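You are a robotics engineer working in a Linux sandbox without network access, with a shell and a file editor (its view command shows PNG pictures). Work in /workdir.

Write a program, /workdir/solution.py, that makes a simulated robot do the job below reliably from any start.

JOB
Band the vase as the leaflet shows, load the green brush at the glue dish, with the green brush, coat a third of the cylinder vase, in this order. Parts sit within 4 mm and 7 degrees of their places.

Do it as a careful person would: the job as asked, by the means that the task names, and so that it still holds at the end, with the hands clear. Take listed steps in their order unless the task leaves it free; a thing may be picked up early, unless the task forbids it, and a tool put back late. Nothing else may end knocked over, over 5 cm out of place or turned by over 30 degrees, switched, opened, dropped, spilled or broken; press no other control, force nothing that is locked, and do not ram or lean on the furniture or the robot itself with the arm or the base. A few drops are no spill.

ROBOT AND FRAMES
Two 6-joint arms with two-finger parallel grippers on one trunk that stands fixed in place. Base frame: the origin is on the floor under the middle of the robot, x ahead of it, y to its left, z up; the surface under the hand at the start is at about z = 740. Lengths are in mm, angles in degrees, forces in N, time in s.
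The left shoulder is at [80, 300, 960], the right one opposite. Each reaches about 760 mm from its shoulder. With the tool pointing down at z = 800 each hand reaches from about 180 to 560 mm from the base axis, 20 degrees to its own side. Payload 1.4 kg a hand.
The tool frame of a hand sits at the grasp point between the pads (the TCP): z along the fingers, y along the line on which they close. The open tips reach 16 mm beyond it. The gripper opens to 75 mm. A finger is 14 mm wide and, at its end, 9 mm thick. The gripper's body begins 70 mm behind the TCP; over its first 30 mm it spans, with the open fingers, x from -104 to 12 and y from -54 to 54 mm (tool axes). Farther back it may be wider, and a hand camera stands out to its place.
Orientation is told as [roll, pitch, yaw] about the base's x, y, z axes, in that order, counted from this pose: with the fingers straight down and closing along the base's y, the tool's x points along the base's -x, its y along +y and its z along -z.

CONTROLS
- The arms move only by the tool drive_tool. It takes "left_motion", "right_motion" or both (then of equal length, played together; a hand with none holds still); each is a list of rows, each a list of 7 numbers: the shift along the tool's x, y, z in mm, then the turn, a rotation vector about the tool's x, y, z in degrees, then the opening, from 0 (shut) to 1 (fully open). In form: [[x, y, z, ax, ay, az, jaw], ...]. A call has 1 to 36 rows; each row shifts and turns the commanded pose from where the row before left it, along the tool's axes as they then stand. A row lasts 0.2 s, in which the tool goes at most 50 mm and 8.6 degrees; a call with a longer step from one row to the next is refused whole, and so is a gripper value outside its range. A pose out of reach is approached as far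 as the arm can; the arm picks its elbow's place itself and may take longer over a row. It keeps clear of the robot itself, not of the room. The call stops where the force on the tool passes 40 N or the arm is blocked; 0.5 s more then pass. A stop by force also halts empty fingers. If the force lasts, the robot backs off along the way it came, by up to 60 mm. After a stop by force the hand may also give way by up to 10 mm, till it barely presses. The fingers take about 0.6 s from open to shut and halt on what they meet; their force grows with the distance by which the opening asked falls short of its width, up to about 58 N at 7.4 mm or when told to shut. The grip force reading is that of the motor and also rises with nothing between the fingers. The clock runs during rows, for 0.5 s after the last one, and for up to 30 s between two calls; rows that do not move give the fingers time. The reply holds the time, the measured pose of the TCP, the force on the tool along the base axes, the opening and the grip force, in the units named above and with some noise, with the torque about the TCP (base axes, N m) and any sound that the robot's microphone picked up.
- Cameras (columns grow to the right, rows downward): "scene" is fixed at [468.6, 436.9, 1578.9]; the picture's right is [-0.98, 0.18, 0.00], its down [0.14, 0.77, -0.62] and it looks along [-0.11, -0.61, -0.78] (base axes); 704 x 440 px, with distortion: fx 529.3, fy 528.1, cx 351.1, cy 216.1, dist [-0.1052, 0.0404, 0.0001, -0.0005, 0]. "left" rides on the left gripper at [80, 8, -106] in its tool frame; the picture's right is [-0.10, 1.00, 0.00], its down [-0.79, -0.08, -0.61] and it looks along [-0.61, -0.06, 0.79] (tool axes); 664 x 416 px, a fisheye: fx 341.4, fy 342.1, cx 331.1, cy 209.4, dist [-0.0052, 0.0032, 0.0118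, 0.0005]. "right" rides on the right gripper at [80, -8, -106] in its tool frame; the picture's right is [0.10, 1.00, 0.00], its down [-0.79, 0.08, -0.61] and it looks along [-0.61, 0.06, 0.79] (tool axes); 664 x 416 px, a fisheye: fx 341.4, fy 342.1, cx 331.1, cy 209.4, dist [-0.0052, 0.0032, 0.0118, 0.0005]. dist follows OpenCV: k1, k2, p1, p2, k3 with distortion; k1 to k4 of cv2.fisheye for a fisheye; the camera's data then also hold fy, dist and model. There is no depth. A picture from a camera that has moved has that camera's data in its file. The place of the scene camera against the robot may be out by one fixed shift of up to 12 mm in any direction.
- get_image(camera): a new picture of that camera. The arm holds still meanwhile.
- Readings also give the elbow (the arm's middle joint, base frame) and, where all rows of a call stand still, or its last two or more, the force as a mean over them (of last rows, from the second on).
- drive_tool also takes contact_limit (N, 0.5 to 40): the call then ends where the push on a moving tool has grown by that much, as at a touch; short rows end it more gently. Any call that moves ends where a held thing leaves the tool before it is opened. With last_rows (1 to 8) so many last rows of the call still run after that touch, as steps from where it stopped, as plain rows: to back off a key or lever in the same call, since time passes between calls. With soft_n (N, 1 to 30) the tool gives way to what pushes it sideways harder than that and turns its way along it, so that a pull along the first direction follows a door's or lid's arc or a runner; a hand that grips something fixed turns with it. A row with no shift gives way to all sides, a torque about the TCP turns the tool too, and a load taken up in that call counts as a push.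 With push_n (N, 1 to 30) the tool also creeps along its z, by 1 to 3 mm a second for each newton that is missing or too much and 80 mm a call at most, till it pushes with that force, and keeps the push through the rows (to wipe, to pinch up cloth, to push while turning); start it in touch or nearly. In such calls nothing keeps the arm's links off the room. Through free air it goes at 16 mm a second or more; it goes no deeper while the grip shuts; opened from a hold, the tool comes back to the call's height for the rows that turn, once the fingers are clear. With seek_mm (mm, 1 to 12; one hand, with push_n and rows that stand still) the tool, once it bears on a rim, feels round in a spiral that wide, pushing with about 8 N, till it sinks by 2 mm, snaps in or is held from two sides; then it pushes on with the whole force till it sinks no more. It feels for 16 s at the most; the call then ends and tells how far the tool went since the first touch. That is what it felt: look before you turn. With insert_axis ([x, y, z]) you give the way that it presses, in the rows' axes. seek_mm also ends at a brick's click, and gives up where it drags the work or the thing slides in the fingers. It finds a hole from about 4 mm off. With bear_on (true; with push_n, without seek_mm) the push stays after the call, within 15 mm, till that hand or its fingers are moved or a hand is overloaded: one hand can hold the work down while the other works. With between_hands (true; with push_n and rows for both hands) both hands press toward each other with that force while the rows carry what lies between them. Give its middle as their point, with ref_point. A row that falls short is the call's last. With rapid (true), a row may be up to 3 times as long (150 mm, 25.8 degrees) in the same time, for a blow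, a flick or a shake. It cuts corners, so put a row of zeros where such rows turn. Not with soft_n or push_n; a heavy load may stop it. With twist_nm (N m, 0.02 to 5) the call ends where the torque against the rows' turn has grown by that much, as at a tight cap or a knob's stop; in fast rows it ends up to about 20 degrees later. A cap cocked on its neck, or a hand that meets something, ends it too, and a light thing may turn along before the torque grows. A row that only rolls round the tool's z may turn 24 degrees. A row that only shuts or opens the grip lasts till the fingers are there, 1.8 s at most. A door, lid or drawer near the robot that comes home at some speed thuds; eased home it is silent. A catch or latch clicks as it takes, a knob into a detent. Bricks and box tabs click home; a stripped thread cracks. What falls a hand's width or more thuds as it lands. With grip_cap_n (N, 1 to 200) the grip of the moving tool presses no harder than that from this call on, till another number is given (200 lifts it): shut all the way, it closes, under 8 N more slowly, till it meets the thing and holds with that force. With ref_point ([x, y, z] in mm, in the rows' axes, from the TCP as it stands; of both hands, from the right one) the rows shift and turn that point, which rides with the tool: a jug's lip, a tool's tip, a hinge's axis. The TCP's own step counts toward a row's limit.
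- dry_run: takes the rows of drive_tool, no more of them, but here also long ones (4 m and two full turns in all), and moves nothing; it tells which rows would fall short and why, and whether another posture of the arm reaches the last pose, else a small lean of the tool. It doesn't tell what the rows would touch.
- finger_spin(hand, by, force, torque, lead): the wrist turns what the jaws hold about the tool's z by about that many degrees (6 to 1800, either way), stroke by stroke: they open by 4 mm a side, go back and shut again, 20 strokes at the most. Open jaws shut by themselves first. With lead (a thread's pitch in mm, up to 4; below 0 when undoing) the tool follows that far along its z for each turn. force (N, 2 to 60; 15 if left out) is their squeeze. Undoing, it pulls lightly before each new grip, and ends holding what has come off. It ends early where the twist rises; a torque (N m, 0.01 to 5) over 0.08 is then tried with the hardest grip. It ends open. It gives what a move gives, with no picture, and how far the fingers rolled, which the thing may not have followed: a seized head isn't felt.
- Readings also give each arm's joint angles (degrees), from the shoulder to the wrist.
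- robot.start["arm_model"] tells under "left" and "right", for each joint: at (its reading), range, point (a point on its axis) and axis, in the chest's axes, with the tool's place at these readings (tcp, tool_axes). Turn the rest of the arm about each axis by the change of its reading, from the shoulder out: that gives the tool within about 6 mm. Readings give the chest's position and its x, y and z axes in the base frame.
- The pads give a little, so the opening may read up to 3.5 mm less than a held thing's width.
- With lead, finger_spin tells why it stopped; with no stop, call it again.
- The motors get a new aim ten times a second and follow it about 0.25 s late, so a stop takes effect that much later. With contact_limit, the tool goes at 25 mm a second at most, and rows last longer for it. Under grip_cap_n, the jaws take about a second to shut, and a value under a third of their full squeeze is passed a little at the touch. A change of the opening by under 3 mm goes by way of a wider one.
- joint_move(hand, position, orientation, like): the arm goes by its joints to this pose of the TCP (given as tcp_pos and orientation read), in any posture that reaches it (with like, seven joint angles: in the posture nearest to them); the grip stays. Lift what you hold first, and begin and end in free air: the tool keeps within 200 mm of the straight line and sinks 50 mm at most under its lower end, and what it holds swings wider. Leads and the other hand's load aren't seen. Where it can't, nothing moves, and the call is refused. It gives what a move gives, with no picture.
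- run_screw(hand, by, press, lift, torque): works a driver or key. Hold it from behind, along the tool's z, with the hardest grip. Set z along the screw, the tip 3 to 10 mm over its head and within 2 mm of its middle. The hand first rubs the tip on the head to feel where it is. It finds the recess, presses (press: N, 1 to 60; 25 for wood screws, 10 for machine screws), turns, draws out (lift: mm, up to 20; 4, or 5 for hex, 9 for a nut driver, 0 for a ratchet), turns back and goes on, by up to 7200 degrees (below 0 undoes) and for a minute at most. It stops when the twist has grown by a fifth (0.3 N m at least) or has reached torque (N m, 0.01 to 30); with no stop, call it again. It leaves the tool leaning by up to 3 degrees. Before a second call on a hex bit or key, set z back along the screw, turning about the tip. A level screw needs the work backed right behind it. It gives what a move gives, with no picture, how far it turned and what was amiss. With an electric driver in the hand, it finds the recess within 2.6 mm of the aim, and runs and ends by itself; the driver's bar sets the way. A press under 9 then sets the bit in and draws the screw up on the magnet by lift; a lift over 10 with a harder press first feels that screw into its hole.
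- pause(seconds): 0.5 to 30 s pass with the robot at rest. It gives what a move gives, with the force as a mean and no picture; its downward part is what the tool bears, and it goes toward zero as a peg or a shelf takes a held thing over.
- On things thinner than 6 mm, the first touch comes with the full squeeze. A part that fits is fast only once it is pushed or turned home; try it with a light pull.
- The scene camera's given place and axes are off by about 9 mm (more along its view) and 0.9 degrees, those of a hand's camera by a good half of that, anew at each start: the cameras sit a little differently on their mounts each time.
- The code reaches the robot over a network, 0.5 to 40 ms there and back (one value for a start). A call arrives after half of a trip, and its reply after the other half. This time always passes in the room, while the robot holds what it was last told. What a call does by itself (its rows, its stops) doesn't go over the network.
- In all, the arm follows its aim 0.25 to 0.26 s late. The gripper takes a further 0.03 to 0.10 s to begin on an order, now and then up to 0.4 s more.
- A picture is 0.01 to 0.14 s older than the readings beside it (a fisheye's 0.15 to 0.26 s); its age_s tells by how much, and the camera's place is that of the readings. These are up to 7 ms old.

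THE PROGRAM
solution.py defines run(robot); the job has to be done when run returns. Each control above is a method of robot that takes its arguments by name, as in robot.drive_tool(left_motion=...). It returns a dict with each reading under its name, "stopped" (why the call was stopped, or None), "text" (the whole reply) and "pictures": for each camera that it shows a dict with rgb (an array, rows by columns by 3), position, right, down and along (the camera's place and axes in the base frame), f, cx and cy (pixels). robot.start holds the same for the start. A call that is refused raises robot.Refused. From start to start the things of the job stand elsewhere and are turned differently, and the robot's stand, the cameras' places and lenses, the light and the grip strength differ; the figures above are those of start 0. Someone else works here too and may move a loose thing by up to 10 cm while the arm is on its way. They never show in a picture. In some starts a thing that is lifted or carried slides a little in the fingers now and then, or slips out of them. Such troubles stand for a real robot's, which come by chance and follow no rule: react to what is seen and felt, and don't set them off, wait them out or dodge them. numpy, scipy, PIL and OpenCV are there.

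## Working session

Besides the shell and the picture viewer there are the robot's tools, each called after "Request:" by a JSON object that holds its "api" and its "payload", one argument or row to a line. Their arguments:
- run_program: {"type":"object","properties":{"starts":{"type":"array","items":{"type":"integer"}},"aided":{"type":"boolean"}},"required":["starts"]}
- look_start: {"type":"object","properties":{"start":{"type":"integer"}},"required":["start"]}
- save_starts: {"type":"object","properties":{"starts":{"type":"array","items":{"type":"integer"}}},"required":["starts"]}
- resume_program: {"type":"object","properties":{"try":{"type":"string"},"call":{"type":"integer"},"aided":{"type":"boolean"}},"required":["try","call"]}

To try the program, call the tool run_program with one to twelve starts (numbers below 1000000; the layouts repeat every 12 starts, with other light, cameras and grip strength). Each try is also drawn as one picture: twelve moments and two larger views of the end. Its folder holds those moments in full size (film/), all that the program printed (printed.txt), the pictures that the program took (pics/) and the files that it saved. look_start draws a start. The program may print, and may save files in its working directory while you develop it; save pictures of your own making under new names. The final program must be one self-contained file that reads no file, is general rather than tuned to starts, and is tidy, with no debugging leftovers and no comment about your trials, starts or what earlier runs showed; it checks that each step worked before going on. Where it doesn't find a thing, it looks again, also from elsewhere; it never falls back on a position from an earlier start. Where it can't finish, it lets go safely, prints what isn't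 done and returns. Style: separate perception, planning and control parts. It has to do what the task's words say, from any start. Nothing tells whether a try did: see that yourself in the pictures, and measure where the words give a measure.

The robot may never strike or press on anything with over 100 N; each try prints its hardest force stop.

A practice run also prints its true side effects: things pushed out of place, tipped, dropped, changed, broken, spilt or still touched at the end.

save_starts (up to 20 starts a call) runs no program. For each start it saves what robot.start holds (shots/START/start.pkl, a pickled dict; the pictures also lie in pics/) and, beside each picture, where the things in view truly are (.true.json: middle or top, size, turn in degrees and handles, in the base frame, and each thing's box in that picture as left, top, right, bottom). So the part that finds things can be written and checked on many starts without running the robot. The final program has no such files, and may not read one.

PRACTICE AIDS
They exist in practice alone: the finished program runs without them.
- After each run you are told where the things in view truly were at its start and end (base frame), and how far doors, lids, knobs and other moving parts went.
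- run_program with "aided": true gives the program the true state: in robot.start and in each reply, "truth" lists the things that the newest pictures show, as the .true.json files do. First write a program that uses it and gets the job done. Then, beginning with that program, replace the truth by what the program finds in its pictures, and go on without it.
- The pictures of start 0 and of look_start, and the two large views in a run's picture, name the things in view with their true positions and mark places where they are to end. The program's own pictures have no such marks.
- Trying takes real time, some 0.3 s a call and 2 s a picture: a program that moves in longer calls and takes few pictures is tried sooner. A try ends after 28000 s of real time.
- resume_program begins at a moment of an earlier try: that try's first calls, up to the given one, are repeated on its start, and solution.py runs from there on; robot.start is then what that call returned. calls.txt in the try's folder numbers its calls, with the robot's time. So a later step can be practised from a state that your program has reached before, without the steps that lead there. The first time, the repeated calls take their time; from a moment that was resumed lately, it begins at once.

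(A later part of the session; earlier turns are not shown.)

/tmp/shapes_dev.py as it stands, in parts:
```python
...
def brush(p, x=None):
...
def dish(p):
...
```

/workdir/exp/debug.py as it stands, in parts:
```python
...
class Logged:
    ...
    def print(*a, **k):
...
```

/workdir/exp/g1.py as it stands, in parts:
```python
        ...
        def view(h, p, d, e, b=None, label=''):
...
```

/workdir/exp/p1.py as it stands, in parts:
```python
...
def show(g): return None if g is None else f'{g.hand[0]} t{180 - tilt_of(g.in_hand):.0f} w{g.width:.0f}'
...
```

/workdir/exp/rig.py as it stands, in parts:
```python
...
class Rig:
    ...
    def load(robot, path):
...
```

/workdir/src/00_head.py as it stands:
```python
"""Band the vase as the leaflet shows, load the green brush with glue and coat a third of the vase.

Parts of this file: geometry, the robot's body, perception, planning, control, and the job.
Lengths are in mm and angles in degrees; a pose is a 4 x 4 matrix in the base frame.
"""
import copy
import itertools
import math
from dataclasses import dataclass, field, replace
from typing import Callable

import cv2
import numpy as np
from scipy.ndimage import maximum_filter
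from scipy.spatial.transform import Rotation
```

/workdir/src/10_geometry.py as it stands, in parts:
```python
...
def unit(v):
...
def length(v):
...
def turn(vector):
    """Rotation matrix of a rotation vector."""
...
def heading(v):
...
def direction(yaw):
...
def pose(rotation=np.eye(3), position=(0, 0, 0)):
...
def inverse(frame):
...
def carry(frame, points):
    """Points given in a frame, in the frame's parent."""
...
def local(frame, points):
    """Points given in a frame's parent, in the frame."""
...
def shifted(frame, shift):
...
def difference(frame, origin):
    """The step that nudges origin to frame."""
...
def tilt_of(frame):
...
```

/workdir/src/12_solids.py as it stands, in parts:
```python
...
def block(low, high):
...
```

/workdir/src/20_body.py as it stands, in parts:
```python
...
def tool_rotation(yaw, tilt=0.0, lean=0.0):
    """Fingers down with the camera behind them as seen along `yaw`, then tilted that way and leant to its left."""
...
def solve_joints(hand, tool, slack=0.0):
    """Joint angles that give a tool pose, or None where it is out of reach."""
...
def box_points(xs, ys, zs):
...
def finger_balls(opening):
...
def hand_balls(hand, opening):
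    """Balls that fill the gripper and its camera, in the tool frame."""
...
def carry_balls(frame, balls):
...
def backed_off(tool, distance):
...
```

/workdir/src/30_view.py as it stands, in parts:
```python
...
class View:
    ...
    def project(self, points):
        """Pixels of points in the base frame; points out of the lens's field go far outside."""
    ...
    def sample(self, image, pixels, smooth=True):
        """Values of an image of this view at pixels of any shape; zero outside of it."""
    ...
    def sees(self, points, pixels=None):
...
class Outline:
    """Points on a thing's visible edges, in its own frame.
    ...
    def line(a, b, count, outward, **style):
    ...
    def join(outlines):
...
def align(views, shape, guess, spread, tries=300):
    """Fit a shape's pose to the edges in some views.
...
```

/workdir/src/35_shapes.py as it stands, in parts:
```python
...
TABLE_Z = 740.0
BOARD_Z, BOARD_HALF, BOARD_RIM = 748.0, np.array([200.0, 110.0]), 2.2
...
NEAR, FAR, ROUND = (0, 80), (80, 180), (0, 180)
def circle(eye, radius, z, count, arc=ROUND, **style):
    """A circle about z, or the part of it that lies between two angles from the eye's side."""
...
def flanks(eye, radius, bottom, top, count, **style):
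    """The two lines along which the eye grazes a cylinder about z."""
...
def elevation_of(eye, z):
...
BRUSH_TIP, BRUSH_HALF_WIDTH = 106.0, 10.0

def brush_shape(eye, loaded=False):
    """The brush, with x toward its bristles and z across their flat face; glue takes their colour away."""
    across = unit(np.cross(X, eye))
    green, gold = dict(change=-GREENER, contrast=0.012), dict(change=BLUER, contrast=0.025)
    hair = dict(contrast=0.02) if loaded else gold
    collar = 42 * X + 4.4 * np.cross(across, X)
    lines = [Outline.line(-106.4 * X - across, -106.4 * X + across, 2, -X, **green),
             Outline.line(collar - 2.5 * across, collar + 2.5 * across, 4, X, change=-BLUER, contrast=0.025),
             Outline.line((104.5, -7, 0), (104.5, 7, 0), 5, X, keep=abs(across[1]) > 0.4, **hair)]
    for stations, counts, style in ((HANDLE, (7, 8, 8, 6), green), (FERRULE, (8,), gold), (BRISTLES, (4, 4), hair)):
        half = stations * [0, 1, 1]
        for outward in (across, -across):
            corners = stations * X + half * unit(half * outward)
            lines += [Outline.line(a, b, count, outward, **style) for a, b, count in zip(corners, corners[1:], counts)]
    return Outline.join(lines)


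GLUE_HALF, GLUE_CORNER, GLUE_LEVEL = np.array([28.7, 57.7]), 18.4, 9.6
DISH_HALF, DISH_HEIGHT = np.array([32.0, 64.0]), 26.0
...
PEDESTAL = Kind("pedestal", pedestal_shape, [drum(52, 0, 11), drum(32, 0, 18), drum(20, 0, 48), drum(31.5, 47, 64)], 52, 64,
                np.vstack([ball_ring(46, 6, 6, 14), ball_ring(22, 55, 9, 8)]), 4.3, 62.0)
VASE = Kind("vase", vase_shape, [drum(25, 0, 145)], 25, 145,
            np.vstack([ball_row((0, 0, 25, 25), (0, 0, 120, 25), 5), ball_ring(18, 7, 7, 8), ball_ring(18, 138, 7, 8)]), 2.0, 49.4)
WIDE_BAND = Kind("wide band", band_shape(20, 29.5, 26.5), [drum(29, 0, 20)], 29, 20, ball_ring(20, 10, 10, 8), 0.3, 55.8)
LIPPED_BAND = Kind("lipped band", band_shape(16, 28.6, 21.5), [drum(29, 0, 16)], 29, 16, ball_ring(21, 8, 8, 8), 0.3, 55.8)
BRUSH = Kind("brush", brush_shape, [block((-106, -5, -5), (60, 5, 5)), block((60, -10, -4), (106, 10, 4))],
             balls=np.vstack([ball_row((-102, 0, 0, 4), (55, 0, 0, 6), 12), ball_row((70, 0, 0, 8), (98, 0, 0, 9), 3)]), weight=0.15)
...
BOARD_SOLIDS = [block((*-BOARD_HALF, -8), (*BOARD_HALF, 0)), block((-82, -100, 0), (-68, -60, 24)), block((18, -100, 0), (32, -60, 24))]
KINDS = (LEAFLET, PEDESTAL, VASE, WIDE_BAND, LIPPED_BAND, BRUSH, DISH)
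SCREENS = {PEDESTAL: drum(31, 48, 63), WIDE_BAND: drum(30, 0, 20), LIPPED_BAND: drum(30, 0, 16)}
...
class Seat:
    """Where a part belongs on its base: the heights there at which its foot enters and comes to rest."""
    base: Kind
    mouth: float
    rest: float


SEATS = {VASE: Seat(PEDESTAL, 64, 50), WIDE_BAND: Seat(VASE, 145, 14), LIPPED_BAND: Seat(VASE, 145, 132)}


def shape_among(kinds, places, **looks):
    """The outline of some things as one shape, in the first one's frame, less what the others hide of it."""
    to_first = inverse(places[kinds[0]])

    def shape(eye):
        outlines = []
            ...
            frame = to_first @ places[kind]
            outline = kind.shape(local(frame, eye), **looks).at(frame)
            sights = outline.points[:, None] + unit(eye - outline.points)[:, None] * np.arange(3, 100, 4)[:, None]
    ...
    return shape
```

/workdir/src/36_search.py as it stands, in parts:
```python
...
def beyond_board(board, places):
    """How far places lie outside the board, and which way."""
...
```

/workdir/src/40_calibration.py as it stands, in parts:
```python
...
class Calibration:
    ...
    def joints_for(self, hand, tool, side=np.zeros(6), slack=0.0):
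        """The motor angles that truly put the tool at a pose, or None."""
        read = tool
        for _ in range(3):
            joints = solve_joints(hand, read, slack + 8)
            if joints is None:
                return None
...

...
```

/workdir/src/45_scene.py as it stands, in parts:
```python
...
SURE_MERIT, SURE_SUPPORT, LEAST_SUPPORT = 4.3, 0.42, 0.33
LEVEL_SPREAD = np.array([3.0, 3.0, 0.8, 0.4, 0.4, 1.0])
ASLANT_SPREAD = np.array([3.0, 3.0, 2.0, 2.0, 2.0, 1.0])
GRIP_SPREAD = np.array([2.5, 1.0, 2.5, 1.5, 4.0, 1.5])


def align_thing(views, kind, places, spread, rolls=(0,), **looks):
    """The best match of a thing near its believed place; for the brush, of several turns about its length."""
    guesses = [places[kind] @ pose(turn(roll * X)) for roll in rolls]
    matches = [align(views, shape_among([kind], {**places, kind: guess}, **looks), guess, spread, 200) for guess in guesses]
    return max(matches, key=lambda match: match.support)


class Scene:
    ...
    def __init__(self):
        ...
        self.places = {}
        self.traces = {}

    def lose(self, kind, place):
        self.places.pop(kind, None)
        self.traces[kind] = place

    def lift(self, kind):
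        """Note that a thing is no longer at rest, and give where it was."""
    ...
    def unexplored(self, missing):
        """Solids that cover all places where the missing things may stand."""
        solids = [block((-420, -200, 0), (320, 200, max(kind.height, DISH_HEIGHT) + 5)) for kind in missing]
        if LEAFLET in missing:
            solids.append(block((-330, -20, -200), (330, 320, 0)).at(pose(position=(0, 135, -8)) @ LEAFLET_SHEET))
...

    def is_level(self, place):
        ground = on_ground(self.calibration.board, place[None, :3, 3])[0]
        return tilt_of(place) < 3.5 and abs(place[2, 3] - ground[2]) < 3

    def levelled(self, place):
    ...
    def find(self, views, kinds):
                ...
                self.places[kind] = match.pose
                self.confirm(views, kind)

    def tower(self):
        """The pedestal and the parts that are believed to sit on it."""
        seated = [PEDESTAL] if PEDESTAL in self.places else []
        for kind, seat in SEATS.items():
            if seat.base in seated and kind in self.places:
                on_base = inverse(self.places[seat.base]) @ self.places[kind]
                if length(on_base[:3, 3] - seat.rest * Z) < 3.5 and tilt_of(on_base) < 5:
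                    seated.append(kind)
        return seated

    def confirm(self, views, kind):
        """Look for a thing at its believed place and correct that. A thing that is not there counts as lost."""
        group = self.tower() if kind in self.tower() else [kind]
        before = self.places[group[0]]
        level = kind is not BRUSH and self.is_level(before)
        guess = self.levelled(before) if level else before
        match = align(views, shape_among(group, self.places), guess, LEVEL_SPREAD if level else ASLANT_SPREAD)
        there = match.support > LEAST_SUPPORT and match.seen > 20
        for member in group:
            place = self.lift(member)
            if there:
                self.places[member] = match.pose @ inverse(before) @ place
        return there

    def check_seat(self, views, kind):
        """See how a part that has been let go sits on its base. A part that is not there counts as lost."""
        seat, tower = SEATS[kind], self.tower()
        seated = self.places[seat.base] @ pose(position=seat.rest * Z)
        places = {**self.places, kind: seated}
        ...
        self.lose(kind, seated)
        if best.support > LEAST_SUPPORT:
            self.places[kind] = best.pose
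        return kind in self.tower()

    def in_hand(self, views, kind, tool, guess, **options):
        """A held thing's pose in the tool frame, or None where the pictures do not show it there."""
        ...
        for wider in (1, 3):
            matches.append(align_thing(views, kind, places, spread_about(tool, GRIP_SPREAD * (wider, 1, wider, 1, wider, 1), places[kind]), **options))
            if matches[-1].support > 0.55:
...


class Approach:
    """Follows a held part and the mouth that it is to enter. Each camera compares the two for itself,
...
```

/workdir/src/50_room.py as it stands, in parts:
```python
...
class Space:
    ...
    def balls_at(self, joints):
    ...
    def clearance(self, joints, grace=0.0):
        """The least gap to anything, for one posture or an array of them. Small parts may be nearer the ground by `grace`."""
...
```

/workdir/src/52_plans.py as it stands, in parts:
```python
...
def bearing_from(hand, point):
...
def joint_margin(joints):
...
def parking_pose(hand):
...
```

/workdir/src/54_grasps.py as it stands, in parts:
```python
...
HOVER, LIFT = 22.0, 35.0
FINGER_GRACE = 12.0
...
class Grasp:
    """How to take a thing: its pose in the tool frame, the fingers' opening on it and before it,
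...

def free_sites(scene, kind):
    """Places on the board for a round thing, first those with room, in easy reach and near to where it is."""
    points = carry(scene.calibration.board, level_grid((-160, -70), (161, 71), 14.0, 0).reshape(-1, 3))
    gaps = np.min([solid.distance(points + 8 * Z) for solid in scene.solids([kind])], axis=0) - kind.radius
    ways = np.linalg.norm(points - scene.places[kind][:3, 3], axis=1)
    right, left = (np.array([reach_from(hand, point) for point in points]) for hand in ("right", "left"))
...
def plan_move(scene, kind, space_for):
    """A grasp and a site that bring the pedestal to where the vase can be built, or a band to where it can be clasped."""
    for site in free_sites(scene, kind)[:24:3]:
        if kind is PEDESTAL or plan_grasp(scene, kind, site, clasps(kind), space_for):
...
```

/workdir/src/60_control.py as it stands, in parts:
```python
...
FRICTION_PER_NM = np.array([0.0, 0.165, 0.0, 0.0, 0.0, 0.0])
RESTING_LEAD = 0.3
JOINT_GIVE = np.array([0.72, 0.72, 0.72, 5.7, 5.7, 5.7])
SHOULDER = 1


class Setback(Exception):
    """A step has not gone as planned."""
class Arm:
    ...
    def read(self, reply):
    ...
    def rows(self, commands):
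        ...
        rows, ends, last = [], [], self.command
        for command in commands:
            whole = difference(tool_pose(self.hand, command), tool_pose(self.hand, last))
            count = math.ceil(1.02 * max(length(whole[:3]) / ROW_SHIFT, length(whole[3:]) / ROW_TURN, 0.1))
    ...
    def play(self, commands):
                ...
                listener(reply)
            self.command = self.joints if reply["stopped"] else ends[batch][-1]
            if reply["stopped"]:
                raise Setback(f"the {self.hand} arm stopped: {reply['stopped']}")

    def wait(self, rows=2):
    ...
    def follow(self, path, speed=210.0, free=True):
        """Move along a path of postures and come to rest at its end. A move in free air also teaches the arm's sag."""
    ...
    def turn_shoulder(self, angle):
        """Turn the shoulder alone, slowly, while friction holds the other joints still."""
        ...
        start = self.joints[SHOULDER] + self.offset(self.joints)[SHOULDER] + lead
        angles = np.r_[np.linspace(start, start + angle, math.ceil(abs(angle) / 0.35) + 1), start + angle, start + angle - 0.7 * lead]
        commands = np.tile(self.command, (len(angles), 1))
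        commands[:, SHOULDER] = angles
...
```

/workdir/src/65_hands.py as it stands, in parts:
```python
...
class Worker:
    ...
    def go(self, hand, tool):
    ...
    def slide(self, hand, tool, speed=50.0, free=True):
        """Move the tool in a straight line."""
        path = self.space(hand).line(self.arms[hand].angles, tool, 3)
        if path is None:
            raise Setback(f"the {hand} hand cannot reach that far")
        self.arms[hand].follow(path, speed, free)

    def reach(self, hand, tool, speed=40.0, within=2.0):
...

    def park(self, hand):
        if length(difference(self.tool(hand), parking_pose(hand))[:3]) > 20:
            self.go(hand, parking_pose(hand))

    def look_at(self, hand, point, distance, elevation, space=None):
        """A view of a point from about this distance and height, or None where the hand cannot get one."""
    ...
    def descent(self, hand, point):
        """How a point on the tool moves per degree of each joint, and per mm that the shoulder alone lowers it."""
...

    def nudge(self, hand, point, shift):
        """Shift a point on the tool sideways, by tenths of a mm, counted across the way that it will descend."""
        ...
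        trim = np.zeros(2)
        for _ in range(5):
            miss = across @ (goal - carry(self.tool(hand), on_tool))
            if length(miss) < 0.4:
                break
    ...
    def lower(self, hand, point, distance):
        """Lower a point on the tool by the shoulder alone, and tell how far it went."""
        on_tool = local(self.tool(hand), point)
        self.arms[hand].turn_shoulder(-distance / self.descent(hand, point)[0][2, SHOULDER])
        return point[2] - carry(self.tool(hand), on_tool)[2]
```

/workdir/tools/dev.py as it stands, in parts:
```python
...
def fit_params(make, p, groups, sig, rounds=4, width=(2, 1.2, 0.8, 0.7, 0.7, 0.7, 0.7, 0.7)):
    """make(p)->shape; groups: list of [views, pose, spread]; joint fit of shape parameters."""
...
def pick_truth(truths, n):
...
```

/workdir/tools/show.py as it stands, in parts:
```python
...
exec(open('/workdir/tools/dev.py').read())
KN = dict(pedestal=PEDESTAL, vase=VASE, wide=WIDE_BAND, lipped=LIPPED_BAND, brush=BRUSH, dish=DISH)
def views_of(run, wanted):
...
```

```bash
cd /workdir; cat > /tmp/t.py <<'EOF'
import sys; sys.argv=['x']; __name__='m'
exec(open('/workdir/tools/show.py').read())
def make(p):
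    def shape(eye):
        above = elevation_of(eye, 145)
        glass = dict(change=unit(BRIGHTER + BLUER), contrast=0.02)
        return Outline.join([
            flanks(eye, 25.1, 3, 142, 24, **glass),
            circle(eye, p[2], 0, 40, NEAR if elevation_of(eye, 0) > 0 else FAR, contrast=0.015),
            circle(eye, p[1], p[0], 40, NEAR if elevation_of(eye, 9) > 0 else FAR, **glass),
            circle(eye, 25.2, 145, 40, FAR if above > 0 else NEAR, contrast=0.015),
            circle(eye, 24.8, 145, 40, NEAR, change=-BRIGHTER, contrast=0.012, keep=above > 8)])
    return shape
sets = {'024_start51': ([55, 57, 59, 61, 31, 33], [54, 56, 32]), '024_start54': ([11, 13], [12]), '024_start57': ([11, 13, 19], [12]), '024_start58': ([17, 19], [16])}
groups = []; info = []
for run, (side, own) in sets.items():
    for v in views_of(run, side + own):
        tv = pick_truth(v.truths, 'vase'); tp = pick_truth(v.truths, 'pedestal')
        ped = align_thing([v], PEDESTAL, v.places, (4, 4, 4, .4, .4, 0)) 
        P = v.places[VASE].copy(); want = ped.pose[:3, 3] + np.subtract(tv['centre'], tp['centre']) + (32 - 72.5) * Z
        holder = v.shot['held'].get(v.cam) is not None
        if not holder: P[:3, 3] = want
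        groups.append([[v], P, (2, 2, 2.0, 1.5, 1.5, 0)]); info.append((run, v, want, holder, ped.support))
p, poses = fit_params(make, [9.5, 22, 24.6], groups, [3, 2, 0.3])
for (run, v, want, holder, s), P, g in zip(info, poses, groups):
    wide = align([v], make(p), shifted(g[1], 4 * Z), (4, 4, 4, 1.5, 1.5, 0))
    print(run, v.cam, holder, round(s, 2), P[:3, 3] - want, wide.pose[:3, 3] - want, round(wide.support, 2))
EOF
python /tmp/t.py
```

```text
0 support [0.46 0.5  0.61 0.65] [ 9.01 21.9  24.36]
1 support [0.52 0.56 0.6  0.71] [ 8.7  21.95 24.34]
2 support [0.53 0.58 0.61 0.72] [ 8.66 21.97 24.29]
3 support [0.54 0.57 0.61 0.72] [ 8.67 21.97 24.22]
024_start51 right False 0.53 [ 0.68 -0.91  2.86] [ 0.47 -1.11  2.96] 0.6
024_start51 right False 0.57 [-1.39 -1.19  0.61] [-1.89 -1.64  0.7 ] 0.61
024_start51 right False 0.58 [-1.63 -1.23  0.68] [-2.17 -1.71  0.79] 0.61
024_start51 right False 0.55 [-0.16 -1.08  1.03] [-0.45 -1.33  1.08] 0.58
024_start51 left False 0.53 [0.76 0.2  0.4 ] [0.86 0.12 0.41] 0.53
024_start51 left False 0.54 [0.57 0.79 0.44] [0.51 0.83 0.43] 0.59
024_start51 left True 0.33 [-0.1   1.5   5.05] [-0.18  1.56  5.06] 0.56
024_start51 left True 0.36 [-2.16  0.38  3.98] [-2.27  0.44  4.04] 0.57
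024_start51 right True 0.34 [-0.62  0.23  4.35] [-0.6   0.26  4.21] 0.6
024_start54 left False 0.57 [-0.11 -1.99  0.42] [-0.02 -2.1   0.4 ] 0.74
024_start54 left False 0.56 [ 1.48 -0.31  0.53] [ 1.69 -0.52  0.52] 0.62
024_start54 right True 0.53 [-0.57 -1.56  2.11] [-0.44 -1.51  2.09] 0.64
024_start57 left False 0.52 [ 2.63 -0.24  0.94] [ 2.87 -0.46  0.89] 0.75
024_start57 left False 0.51 [ 1.94 -0.59  0.57] [ 2.23 -0.85  0.54] 0.65
024_start57 left False 0.51 [ 1.18 -0.47  1.23] [ 1.3  -0.6   1.24] 0.67
024_start57 right True 0.39 [1.86 1.07 3.02] [1.8  1.05 2.98] 0.58
024_start58 right False 0.62 [ 0.92 -0.69  0.8 ] [ 0.88 -0.73  0.82] 0.71
024_start58 right False 0.59 [ 0.18 -0.1   1.44] [ 0.07 -0.18  1.48] 0.72
024_start58 left True 0.4 [0.5  0.01 0.09] [ 0.56 -0.07 -0.02] 0.69
```

```bash
cd /workdir; cat > /tmp/t.py <<'EOF'
import glob, pickle, cv2, numpy as np, os
f = glob.glob('/workdir/runs/017*')[0]
shots = pickle.load(open(f + '/shots.pkl', 'rb'))[0]
files = sorted(x for x in glob.glob(f + '/pics/*.png') if not os.path.basename(x).startswith('000_'))
print(len(shots), len(files))
L = [(s['label'], s['cam'], x) for s, x in zip(shots[::-1], files[::-1])][::-1]
for l in L[-22:]: print(l)
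want = ['above brush', 'gripped', 'before brush', 'at brush', 'taken', 'given', 'above dish', 'dip 2', 'ready']
ims = [cv2.imread(next(x for l, c, x in L[::-1] if l == w)) for w in want]
for im, w in zip(ims, want): cv2.putText(im, w, (4, 16), 0, 0.6, (0, 0, 255), 1)
ims = [cv2.resize(i, None, fx=.75, fy=.75, interpolation=cv2.INTER_AREA) for i in ims]
cv2.imwrite('/tmp/a.png', np.vstack([np.hstack(ims[k:k+3]) for k in (0, 3, 6)]))
EOF
python /tmp/t.py
```

```text
21 22
('above brush', 'right', '/workdir/runs/017_start9/pics/133_right.png')
('gripped', 'right', '/workdir/runs/017_start9/pics/136_right.png')
('presented', 'right', '/workdir/runs/017_start9/pics/140_right.png')
('before brush', 'left', '/workdir/runs/017_start9/pics/143_left.png')
('at brush', 'left', '/workdir/runs/017_start9/pics/145_left.png')
('both', 'left', '/workdir/runs/017_start9/pics/148_left.png')
('taken', 'left', '/workdir/runs/017_start9/pics/151_left.png')
('given', 'right', '/workdir/runs/017_start9/pics/152_right.png')
('above dish', 'left', '/workdir/runs/017_start9/pics/157_left.png')
('dip 8', 'left', '/workdir/runs/017_start9/pics/159_left.png')
('dip 5', 'left', '/workdir/runs/017_start9/pics/162_left.png')
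('dip 2', 'left', '/workdir/runs/017_start9/pics/164_left.png')
('dip -1', 'left', '/workdir/runs/017_start9/pics/166_left.png')
('holding', 'right', '/workdir/runs/017_start9/pics/172_right.png')
('ready', 'left', '/workdir/runs/017_start9/pics/174_left.png')
('stroked', 'right', '/workdir/runs/017_start9/pics/178_right.png')
('stroked', 'right', '/workdir/runs/017_start9/pics/182_right.png')
('stroked', 'right', '/workdir/runs/017_start9/pics/187_right.png')
('end', 'left', '/workdir/runs/017_start9/pics/191_left.png')
('end', 'right', '/workdir/runs/017_start9/pics/192_right.png')
('', 'scene', '/workdir/runs/017_start9/pics/193_scene.png')
```

View /tmp/a.png

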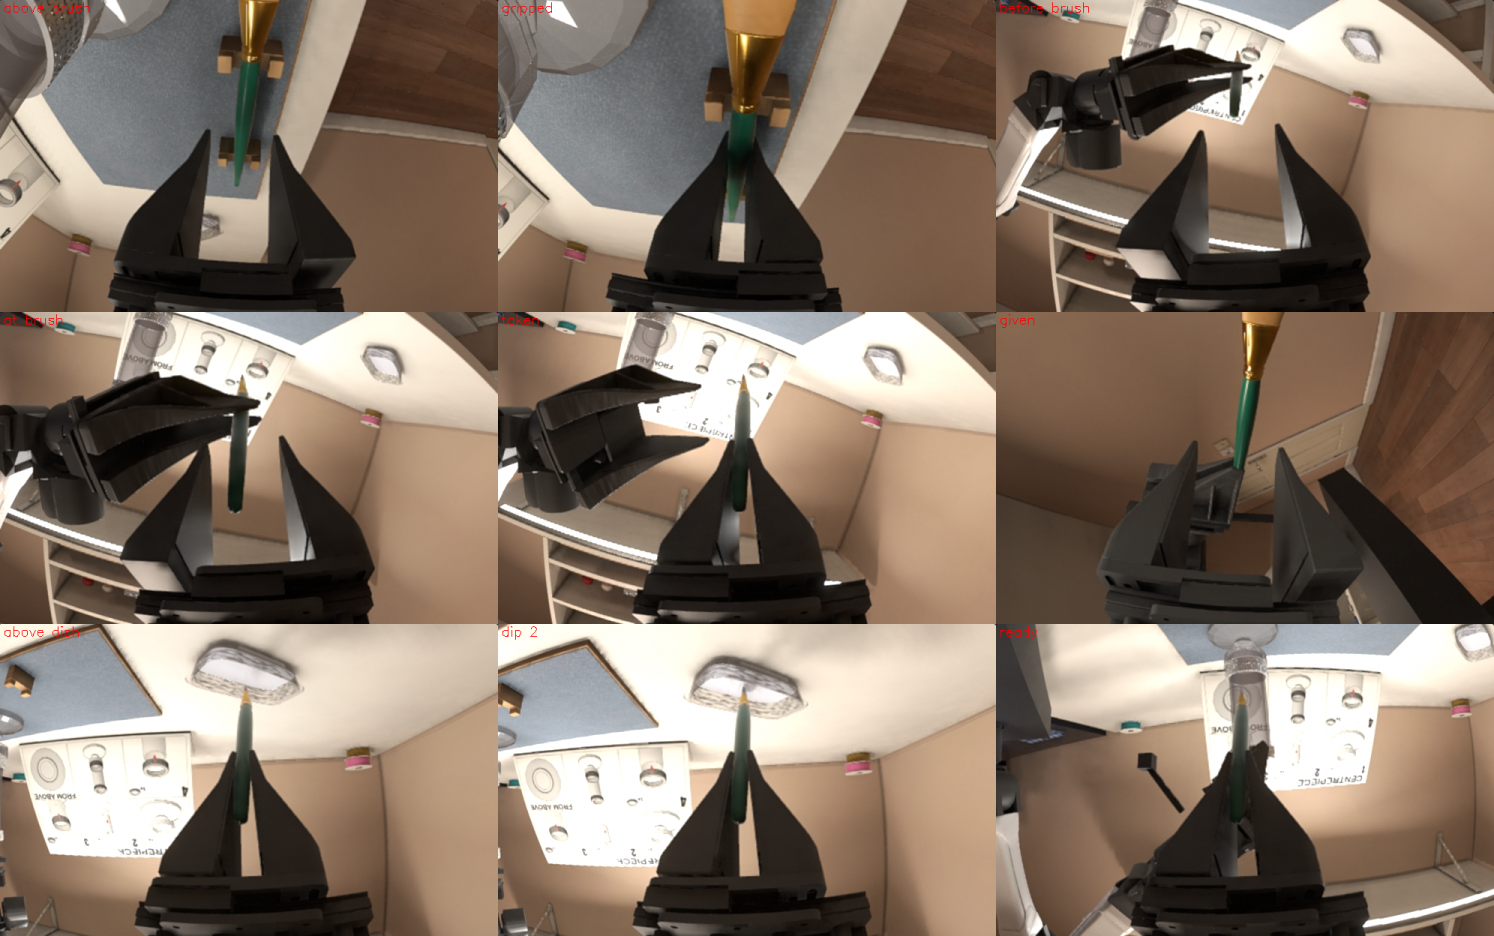

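```bash
cd /workdir; python - <<'EOF'
import re
def sub(f, a, b, n=1):
    s = open(f).read(); assert s.count(a) >= 1, (f, a); open(f, 'w').write(s.replace(a, b) if n == 0 else s.replace(a, b, n))

f = 'src/35_shapes.py'
sub(f, '''    above = elevation_of(eye, 145)
    return Outline.join([
        flanks(eye, 25.1, 3, 142, 24, change=unit(BRIGHTER + BLUER), contrast=0.02),
        circle(eye, 24.6, 0, 40, NEAR if elevation_of(eye, 0) > 0 else FAR, contrast=0.015),
''', '''    above = elevation_of(eye, 145)
    glass = dict(change=unit(BRIGHTER + BLUER), contrast=0.02)
    return Outline.join([
        flanks(eye, 25.1, 3, 142, 24, **glass),
        circle(eye, 24.3, 0, 40, NEAR if elevation_of(eye, 0) > 0 else FAR, contrast=0.015),
        circle(eye, 22.0, 8.7, 30, NEAR if elevation_of(eye, 8.7) > 0 else FAR, **glass),
''')
sub(f, '''def brush_shape(eye, loaded=False):
    """The brush, with x toward its bristles and z across their flat face; glue takes their colour away."""''', '''def brush_shape(eye):
    """The brush, with x toward its bristles and z across their flat face."""''')
sub(f, '''    hair = dict(contrast=0.02) if loaded else gold
''', '''    hair = dict(contrast=0.025)
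''')
sub(f, '''    """Where a part belongs on its base: the heights there at which its foot enters and comes to rest."""
    base: Kind
    mouth: float
    rest: float
''', '''    """Where a part belongs on its base: the heights there at which its foot enters and comes to rest,
    and by how much it may miss the mouth."""
    base: Kind
    mouth: float
    rest: float
    slack: float
''')
sub(f, 'Seat(PEDESTAL, 64, 50), WIDE_BAND: Seat(VASE, 145, 14), LIPPED_BAND: Seat(VASE, 145, 132)', 'Seat(PEDESTAL, 64, 50, 1.5), WIDE_BAND: Seat(VASE, 145, 14, 0.8), LIPPED_BAND: Seat(VASE, 145, 132, 0.8)')
sub(f, 'def shape_among(kinds, places, **looks):', 'def shape_among(kinds, places):')
sub(f, 'kind.shape(local(frame, eye), **looks)', 'kind.shape(local(frame, eye))')
sub(f, '''KINDS = (''', '''BRUSH_ON_RESTS = pose(position=(-12, -80, 23))
KINDS = (''')

f = 'src/45_scene.py'
sub(f, '''GRIP_SPREAD =''', '''LOOSE_SPREAD = np.array([4.0, 4.0, 4.0, 2.5, 2.5, 2.5])
GRIP_SPREAD =''')
sub(f, 'rolls=(0,), **looks):', 'rolls=(0,)):')
sub(f, '{**places, kind: guess}, **looks)', '{**places, kind: guess})')
sub(f, '''        self.traces = {}

    def lose(self, kind, place):
        self.places.pop(kind, None)
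''', '''        self.traces = {}
        self.seated = set()

    def lose(self, kind, place):
        self.places.pop(kind, None)
        self.seated.discard(kind)
''')
sub(f, '''        solids = [block((-420, -200, 0), (320, 200, max(kind.height, DISH_HEIGHT) + 5)) for kind in missing]
''', '''        heights = [kind.height + SEATS[VASE].rest * (kind is VASE and kind in self.traces) for kind in missing]
        solids = [block((-420, -200, 0), (320, 200, max(height, DISH_HEIGHT) + 5)) for height in heights]
''')
sub(f, 'abs(place[2, 3] - ground[2]) < 3', 'abs(place[2, 3] - ground[2]) < 4.5')
sub(f, '''                self.confirm(views, kind)

    def tower(self):
        """The pedestal and the parts that are believed to sit on it."""
        seated = [PEDESTAL] if PEDESTAL in self.places else []
        for kind, seat in SEATS.items():
            if seat.base in seated and kind in self.places:
                on_base = inverse(self.places[seat.base]) @ self.places[kind]
                if length(on_base[:3, 3] - seat.rest * Z) < 3.5 and tilt_of(on_base) < 5:
                    seated.append(kind)
        return seated
''', '''                self.confirm(views, kind)
        for kind, seat in SEATS.items():
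            if kind in kinds and kind not in self.places and seat.base in self.tower():
                self.check_seat(views, kind, SURE_SUPPORT)

    def tower(self):
        """The pedestal and the parts that have been seen to sit on it."""
        return [kind for kind in (PEDESTAL, *SEATS) if kind in self.places and (kind is PEDESTAL or kind in self.seated)]
''')
sub(f, '''    def confirm(self, views, kind):
        """Look for a thing at its believed place and correct that. A thing that is not there counts as lost."""
        group = self.tower() if kind in self.tower() else [kind]
        before = self.places[group[0]]
        level = kind is not BRUSH and self.is_level(before)
        guess = self.levelled(before) if level else before
        match = align(views, shape_among(group, self.places), guess, LEVEL_SPREAD if level else ASLANT_SPREAD)
        there = match.support > LEAST_SUPPORT and match.seen > 20
        for member in group:
            place = self.lift(member)
            if there:
                self.places[member] = match.pose @ inverse(before) @ place
        return there

    def check_seat(self, views, kind):
''', '''    def confirm(self, views, kind):
        """Look for a thing at its believed place and correct that. A thing that is not there counts as lost."""
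        group = self.tower() if kind in self.tower() else [kind]
        guess = before = self.places[group[0]]
        spread = LOOSE_SPREAD if kind is BRUSH else ASLANT_SPREAD
        if kind is not BRUSH and self.is_level(before):
            guess, spread = self.levelled(before), LEVEL_SPREAD
        match = align(views, shape_among(group, self.places), guess, spread)
        there = match.support > LEAST_SUPPORT and match.seen > 20
        for member in group:
            if there:
                self.places[member] = match.pose @ inverse(before) @ self.places[member]
            else:
                self.lift(member)
        return there

    def check_seat(self, views, kind, least_support=LEAST_SUPPORT):
''')
sub(f, '''        if best.support > LEAST_SUPPORT:
            self.places[kind] = best.pose
        return kind in self.tower()

    def in_hand(self, views, kind, tool, guess, **options):''', '''        if best.support > least_support and best.seen > 15:
            off_seat = inverse(seated) @ best.pose
            if length(off_seat[:3, 3]) < 2.5 + 1.5 * seat.slack and tilt_of(off_seat) < 5:
                self.seated.add(kind)
            self.places[kind] = seated if kind in self.seated else best.pose
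        return kind in self.seated

    def in_hand(self, views, kind, tool, guess):''')
sub(f, 'places[kind]), **options))', 'places[kind])))')
sub(f, '''class Approach:''', '''def shows_glue(view, guess):
    """Whether the bristles of the brush near a pose have lost their yellow to the glue; None where they are not seen."""
    match = align([view], BRUSH.shape, guess, LOOSE_SPREAD * 1.5, 600)
    bristles = carry(match.pose, box_points(range(85, 101, 3), (-4, 0, 4), [0]))
    if match.support < LEAST_SUPPORT or view.sees(bristles).mean() < 0.7:
        return None
    light, blue, _ = view.sample(view.colour, view.project(bristles)).T
    return bool(np.median(blue / light) > -0.35)


class Approach:''')

f = 'src/60_control.py'
sub(f, 'SHOULDER = 1\n', 'SHOULDER, SHOULDER_LAG = 1, 0.45\n')
sub(f, '''            self.command = self.joints if reply["stopped"] else ends[batch][-1]
            if reply["stopped"]:
                raise Setback(f"the {self.hand} arm stopped: {reply['stopped']}")
''', '''            self.command = ends[batch][-1]
            if reply["stopped"]:
                self.command = self.joints
                raise Setback(f"the {self.hand} arm stopped: {reply['stopped']}")
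            if "out of reach" in reply["text"]:
                self.take_over(reply)
                raise Setback(f"a move of the {self.hand} arm fell short")

    def take_over(self, reply):
        """Command the arm to where a reply has it, after the robot has changed the command on its own."""
        self.command = self.joints
        with contextlib.suppress(self.robot.Refused):
            self.read(self.robot.joint_move(hand=self.hand, position=reply[self.hand + "_tcp_pos"], orientation=reply[self.hand + "_orientation"]))
''')
sub(f, '''        angles = np.r_[np.linspace(start, start + angle, math.ceil(abs(angle) / 0.35) + 1), start + angle, start + angle - 0.7 * lead]
''', '''        end = start + angle + math.copysign(SHOULDER_LAG, angle)
        angles = np.r_[np.linspace(start, end, math.ceil(abs(end - start) / 0.35) + 1), end, end - 0.7 * lead]
''')
sub(f, '''        for command in commands:
            whole =''', '''        for command in np.clip(commands, JOINT_LOW - LIMIT_RESERVE, JOINT_HIGH + LIMIT_RESERVE):
            whole =''')
sub(f, 'RESTING_LEAD = 0.3\n', 'RESTING_LEAD = 0.3\nLIMIT_RESERVE = np.array([2.0, 2.0, 4.0, 1.2, 3.0, 2.0])\n')
sub('src/00_head.py', 'import copy\n', 'import contextlib\nimport copy\n')

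f = 'src/65_hands.py'
sub(f, '''        """Move the tool in a straight line."""
        path = self.space(hand).line(self.arms[hand].angles, tool, 3)
        if path is None:
            raise Setback(f"the {hand} hand cannot reach that far")
        self.arms[hand].follow(path, speed, free)
''', '''        """Move the tool in a straight line, to one pose or through several."""
        path, space = [self.arms[hand].angles], self.space(hand)
        for corner in np.reshape(tool, (-1, 4, 4)):
            leg = space.line(path[-1], corner, 3)
            if leg is None:
                raise Setback(f"the {hand} hand cannot reach that far")
            path.extend(leg[1:])
        self.arms[hand].follow(np.array(path), speed, free)
''')
sub(f, '''    def park(self, hand):
        if length(difference(self.tool(hand), parking_pose(hand))[:3]) > 20:
            self.go(hand, parking_pose(hand))

    def look_at(self, hand, point, distance, elevation, space=None):''', '''    def back_out(self, hand):
        """Take a hand that is near something straight away from it. A part may be on its seat, so it only goes up."""
        space, arm, tool = self.space(hand), self.arms[hand], self.tool(hand)
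        gap = space.clearance(arm.angles)
        ways = [Z] if arm.held in (PEDESTAL, *SEATS) else [-tool[:3, 2], Z]
        for way, distance in itertools.product(ways, (90, 130, 50)):
            path = space.line(arm.angles, shifted(tool, distance * way))
            if gap < 20 and path is not None and space.clearance(path[-1]) > max(gap + 3, -5 if arm.held else -math.inf):
                return arm.follow(path, 70)

    def is_parked(self, hand):
        return length(difference(self.tool(hand), parking_pose(hand))[:3]) < 25

    def park(self, hand):
        if not self.is_parked(hand):
            self.go(hand, parking_pose(hand))

    def park_both(self):
        """Park the hands in whichever order leaves them a way."""
        with contextlib.suppress(Setback):
            self.park("left")
        self.park("right")
        self.park("left")

    def look_at(self, hand, point, distance, elevation, space=None):''')
sub(f, '''    def nudge(self, hand, point, shift):''', '''    def nudge(self, hand, point, shift, within):''')
sub(f, '''        for _ in range(5):
            miss = across @ (goal - carry(self.tool(hand), on_tool))
            if length(miss) < 0.4:''', '''        for _ in range(3):
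            miss = across @ (goal - carry(self.tool(hand), on_tool))
            if length(miss) < within:''')
sub(f, '''        """Lower a point on the tool by the shoulder alone, and tell how far it went."""
        on_tool = local(self.tool(hand), point)
        self.arms[hand].turn_shoulder(-distance / self.descent(hand, point)[0][2, SHOULDER])
        return point[2] - carry(self.tool(hand), on_tool)[2]
''', '''        """Lower a point on the tool by the shoulder alone, till it is there or meets something. Tells how far it went."""
        on_tool, travel = local(self.tool(hand), point), 0.0
        for _ in range(3):
            self.arms[hand].turn_shoulder((travel - distance) / self.descent(hand, point)[0][2, SHOULDER])
            before, travel = travel, point[2] - carry(self.tool(hand), on_tool)[2]
            if (distance - travel) * np.sign(distance) < 3 or abs(travel - before) < 1.5:
                break
        return travel
''')

f = 'src/54_grasps.py'
sub(f, '''def free_sites(scene, kind):
    """Places on the board for a round thing, first those with room, in easy reach and near to where it is."""''', '''def free_sites(scene, kind, place):
    """Places on the board for a thing, first those with room, in easy reach and near to where it is."""''')
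sub(f, 'points - scene.places[kind][:3, 3]', 'points - place[:3, 3]')
sub(f, 'for site in free_sites(scene, kind)[:24:3]:', 'for site in free_sites(scene, kind, scene.places[kind])[:24:3]:')
EOF
cat > src/56_brushwork.py <<'EOF'

# ======================================================================================
# Planning: how to hold the brush, dip it and stroke with it
# ======================================================================================

PAINTER, HELPER = "left", "right"
PEN_TILT, PEN_STATION = 80.0, -62.0


def pen_grasps():
    """The painter's grasps: near the handle's end, with the brush nearly along the fingers and its flat face toward them."""
    for roll in (90, -90):
        in_hand = pose(turn((PEN_TILT - 180) * Y) @ turn(roll * X), -3 * X) @ pose(position=-PEN_STATION * X)
        yield Grasp(in_hand, 7.1, opening=40.0, hand=PAINTER, stand_off=70.0)


def cross_grasps(scene, place, space_for):
    """The grasps across its handle with which the helper can take the brush from a place or lay it there, the easiest first."""
    grasps = []
    for opening in (34.0, 25.0, 19.0):
        space = space_for(HELPER, [BRUSH], opening)
        for station, flip, tilt in itertools.product((10, 22, -2, 32), (180, 0), (-8, 5, 18, 30, 40)):
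            rotation, handle = tool_rotation(heading(place[:3, 0]) + flip, tilt), carry(place, station * X)
            tool = pose(rotation, handle - 4 * rotation[:, 2])
            fingers = carry_balls(tool, finger_balls(opening))
            ground = np.where(beyond_board(scene.calibration.board, fingers[:, :3])[0] < fingers[:, 3] + 2, BOARD_Z, TABLE_Z)
            undersides = fingers[:, 2] - fingers[:, 3]
            rise = max((ground - undersides).max(), 0)
            if handle[2] - (undersides.min() + rise) > 3.5:
                tool = shifted(tool, max(rise - 1.5, 0) * Z)
                effort = space.effort([tool, backed_off(tool, 60), shifted(tool, LIFT * Z)], grace=FINGER_GRACE)
                dislike = effort + (34 - opening) / 1.5 + abs(station - 12) / 4 + abs(tilt - 15) / 8 + 3 * (flip == 0)
                grasps.append(Grasp(inverse(tool) @ place, 10.4, dislike, opening, HELPER))
    return sorted((grasp for grasp in grasps if grasp.dislike < math.inf), key=lambda grasp: grasp.dislike)


def plan_handover(held, grasps, space_for):
    """A pose of the brush at which it can pass from one grasp to one of some others, and that one; or None."""
    rng, options = np.random.default_rng(0), []
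    for grasp, _ in itertools.product(grasps, range(2500)):
        yaw, slope, roll, *place = rng.uniform((-110, -20, -180, 270, -120, 850), (20, 50, 180, 470, 200, 1050))
        frame = pose(turn(yaw * Z) @ turn(slope * Y) @ turn(roll * X), place)
        margin = 25.0
        for each, share in itertools.product((held, grasp), (0, 1)):
            if margin > 5:
                joints = solve_joints(each.hand, backed_off(frame @ inverse(each.in_hand), share * each.stand_off))
                margin = min(margin, 0 if joints is None else joint_margin(joints))
        if margin > 5:
            options.append((margin, frame, grasp))
    spaces = {hand: space_for(hand, [BRUSH], 40) for hand in HANDS}

    def effort(option):
        _, frame, grasp = option
        total = grasp.dislike + (frame[2, 3] - TABLE_Z) / 40
        for one, other in ((held, grasp), (grasp, held)):
            joints, tool = spaces[other.hand].joints_for(frame @ inverse(other.in_hand)), frame @ inverse(one.in_hand)
            if joints is None:
                return math.inf
            on_tool = np.vstack([hand_balls(one.hand, one.opening), carry_balls(one.in_hand, BRUSH.balls[-3:])])
            other_arm = replace(spaces[other.hand], on_tool=hand_balls(other.hand, 12)).balls_at(joints)
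            space = replace(spaces[one.hand], on_tool=on_tool, other_arm=other_arm)
            total += space.effort([tool, backed_off(tool, one.stand_off)], least_gap=0)
            total += max(35 - replace(space, other_arm=spaces[one.hand].other_arm).clearance(space.joints_for(tool)), 0) if total < math.inf else 0
        return total

    efforts = [(effort(option), *option[1:]) for option in sorted(options, key=lambda option: -option[0])[:150]]
    least, frame, grasp = min(efforts, key=lambda entry: entry[0], default=(math.inf, None, None))
    return (frame, grasp) if least < math.inf else None


def tip_frame(in_hand):
    """The frame of the brush's tip in the painter's tool frame: x along the brush, z up the bristles' width."""
    along = in_hand[:3, 0]
    up = unit(np.cross(along, Y))
    return pose(np.c_[along, np.cross(up, along), up], carry(in_hand, BRUSH_TIP * X))


def pointing(tip, yaw, slope, roll=0.0):
    return pose(turn(yaw * Z) @ turn(slope * Y) @ turn(roll * X), tip)


def brush_space(space, in_hand):
    """The painter's room where the bristles are meant to touch."""
    return replace(space, on_tool=np.vstack([hand_balls(PAINTER, 8), carry_balls(in_hand, BRUSH.balls[:-3])]))


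DISH_FLOOR, ABOVE_DISH = 2.0, 45.0
BRUSH_PROFILE = np.vstack([np.linspace((0, 0, -10), (-28, 0, -10), 5), np.linspace((-35, 0, -8.6), (-62, 0, -4.8), 5),
                           np.linspace((-72, 0, -5.5), (-130, 0, -5.5), 6), [(0, 0, 10)]])


def room_in_dish(points):
    """How far points in the dish's frame are from its wall: inside of it or above it."""
    beyond = np.abs(points[:, :2]) - (GLUE_HALF - GLUE_CORNER)
    inside = GLUE_CORNER - np.linalg.norm(np.maximum(beyond, 0), axis=1) - np.minimum(beyond.max(1), 0)
    return np.maximum(inside - 4, points[:, 2] - DISH_HEIGHT).min()


def plan_dip(space, in_hand, dish):
    """The pose of the brush's tip, in the dish's frame, with its lower corner on the floor; or None."""
    space = replace(space, solids=[solid for solid in space.solids if solid.distance(carry(dish, 10 * Z)) > 0])
    options = []
    for swing, slope in itertools.product(range(-60, 61, 10), range(22, 63, 5)):
        yaw = bearing_from(PAINTER, dish[:3, 3]) + swing - heading(dish[:3, 0])
        corners = [pointing(along * direction(yaw) + DISH_FLOOR * Z, yaw, slope) for along in range(-10, 41, 5)]
        tip = max((corner @ pose(position=BRUSH_HALF_WIDTH * Z) for corner in corners), key=lambda tip: room_in_dish(carry(tip, BRUSH_PROFILE)))
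        room = room_in_dish(carry(tip, BRUSH_PROFILE))
        if room > 1:
            tool = dish @ tip @ inverse(tip_frame(in_hand))
            options.append((brush_space(space, in_hand).effort([tool, shifted(tool, ABOVE_DISH * Z)]) + 3 * max(9 - room, 0) + slope / 10, tip))
    least, tip = min(options, key=lambda option: option[0], default=(math.inf, None))
    return tip if least < math.inf else None


STRIPE = 12
STROKE_TOP, STROKE_BOTTOM = 120.0, 44.0
STRIPE_SHARE = STRIPE / 360 * (STROKE_TOP - STROKE_BOTTOM + 2 * BRUSH_HALF_WIDTH) / VASE.height


@dataclass
class Stroke:
    """A stripe down the vase between its bands. The brush meets the glass at the grazing angle, whose sign tells from which side."""
    azimuth: float
    grazing: float
    slope: float
    effort: float = math.inf

    def tool(self, in_hand, vase, height, gap, back=0.0):
        """The tool's pose with the tip at a height on the vase and a gap from it, drawn back from there along the brush."""
        tip = carry(vase, height * Z) + (VASE.radius + gap) * direction(self.azimuth)
        yaw = self.azimuth + math.copysign(90, self.grazing) + self.grazing
        roll = 4 if self.azimuth // STRIPE % 2 else -4
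        return pointing(tip, yaw, self.slope, roll) @ pose(position=-back * X) @ inverse(tip_frame(in_hand))

    def way_out(self, in_hand, vase, height):
        return [self.tool(in_hand, vase, height, 10), self.tool(in_hand, vase, height, 18, 45)]


def plan_stroke(space, in_hand, vase, azimuth):
    """The easiest stroke down a stripe; its effort is infinite where there is none."""
    space, strokes = brush_space(space, in_hand), []
    for grazing, side, slope in itertools.product((14, 25, 40, 55, 70), (-1, 1), (7, 13)):
        stroke = Stroke(azimuth, side * grazing, slope)
        ends = [stroke.tool(in_hand, vase, height, gap, back) for gap, back in ((-10, 0), (18, 45)) for height in (STROKE_TOP, STROKE_BOTTOM)]
        stroke.effort = space.effort(ends, least_gap=8) + abs(grazing - 28) / 6 + slope / 3
        strokes.append(stroke)
    return min(strokes, key=lambda stroke: stroke.effort)


def easy_stripes(space, in_hand, vase):
    """The azimuths of the stripes that the brush can reach, the easiest first."""
    strokes = [plan_stroke(space, in_hand, vase, azimuth) for azimuth in range(0, 360, STRIPE)]
    return [stroke.azimuth for stroke in sorted(strokes, key=lambda stroke: stroke.effort) if stroke.effort < math.inf]

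EOF
cat exp/p1.py
```

```text
# planners offline on true layouts
exec(open('/workdir/tools/dev.py').read())
def true_scene(i):
    b, places = pickle.load(open(f'/workdir/exp/scene{i}.pkl', 'rb')); S = Scene(); S.calibration.state[54:] = b
    S.places = {k: places[k.name] for k in KINDS}; return S
def spacer(S):
    def f(hand, without=(), opening=75):
        o = OTHER[hand]; q = S.calibration.joints_for(o, parking_pose(o))
        return Space(S.calibration, hand, hand_balls(hand, opening), S.ground(), S.solids(without), body_balls(S.calibration.frames(o, q), hand_balls(o, 75)))
    return f
def show(g): return None if g is None else f'{g.hand[0]} t{180 - tilt_of(g.in_hand):.0f} w{g.width:.0f}'
def assembled(i, out=[]):
    S = true_scene(i); f = spacer(S)
    def move(k):
        m = plan_move(S, k, f); out.append(f'{k.name[:4]} move ' + (f'{length(m[1][:3,3]-S.places[k][:3,3]):.0f} {m[1][:2,3].round()} {show(m[0])}' if m else 'None'))
        if m: S.places[k] = m[1]
    if not is_good_site(S, S.places[PEDESTAL]): move(PEDESTAL)
    for k, seat in SEATS.items():
        g = plan_grasp(S, k, S.places[k], clasps(k), f)
        if g is None: move(k); g = plan_grasp(S, k, S.places[k], clasps(k), f)
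        out.append(f'{k.name[:4]} {show(g)}' + (f' d{depth_of_reach(k, g.in_hand):.0f}' if g else '')); S.places[k] = S.places[seat.base] @ pose(position=seat.rest * Z)
    return S
if __name__ == '__main__':
  for i in range(12):
    out = []; t = time.time(); assembled(i, out); print(i, ' | '.join(out), f'{time.time() - t:.1f}s', flush=True)
```

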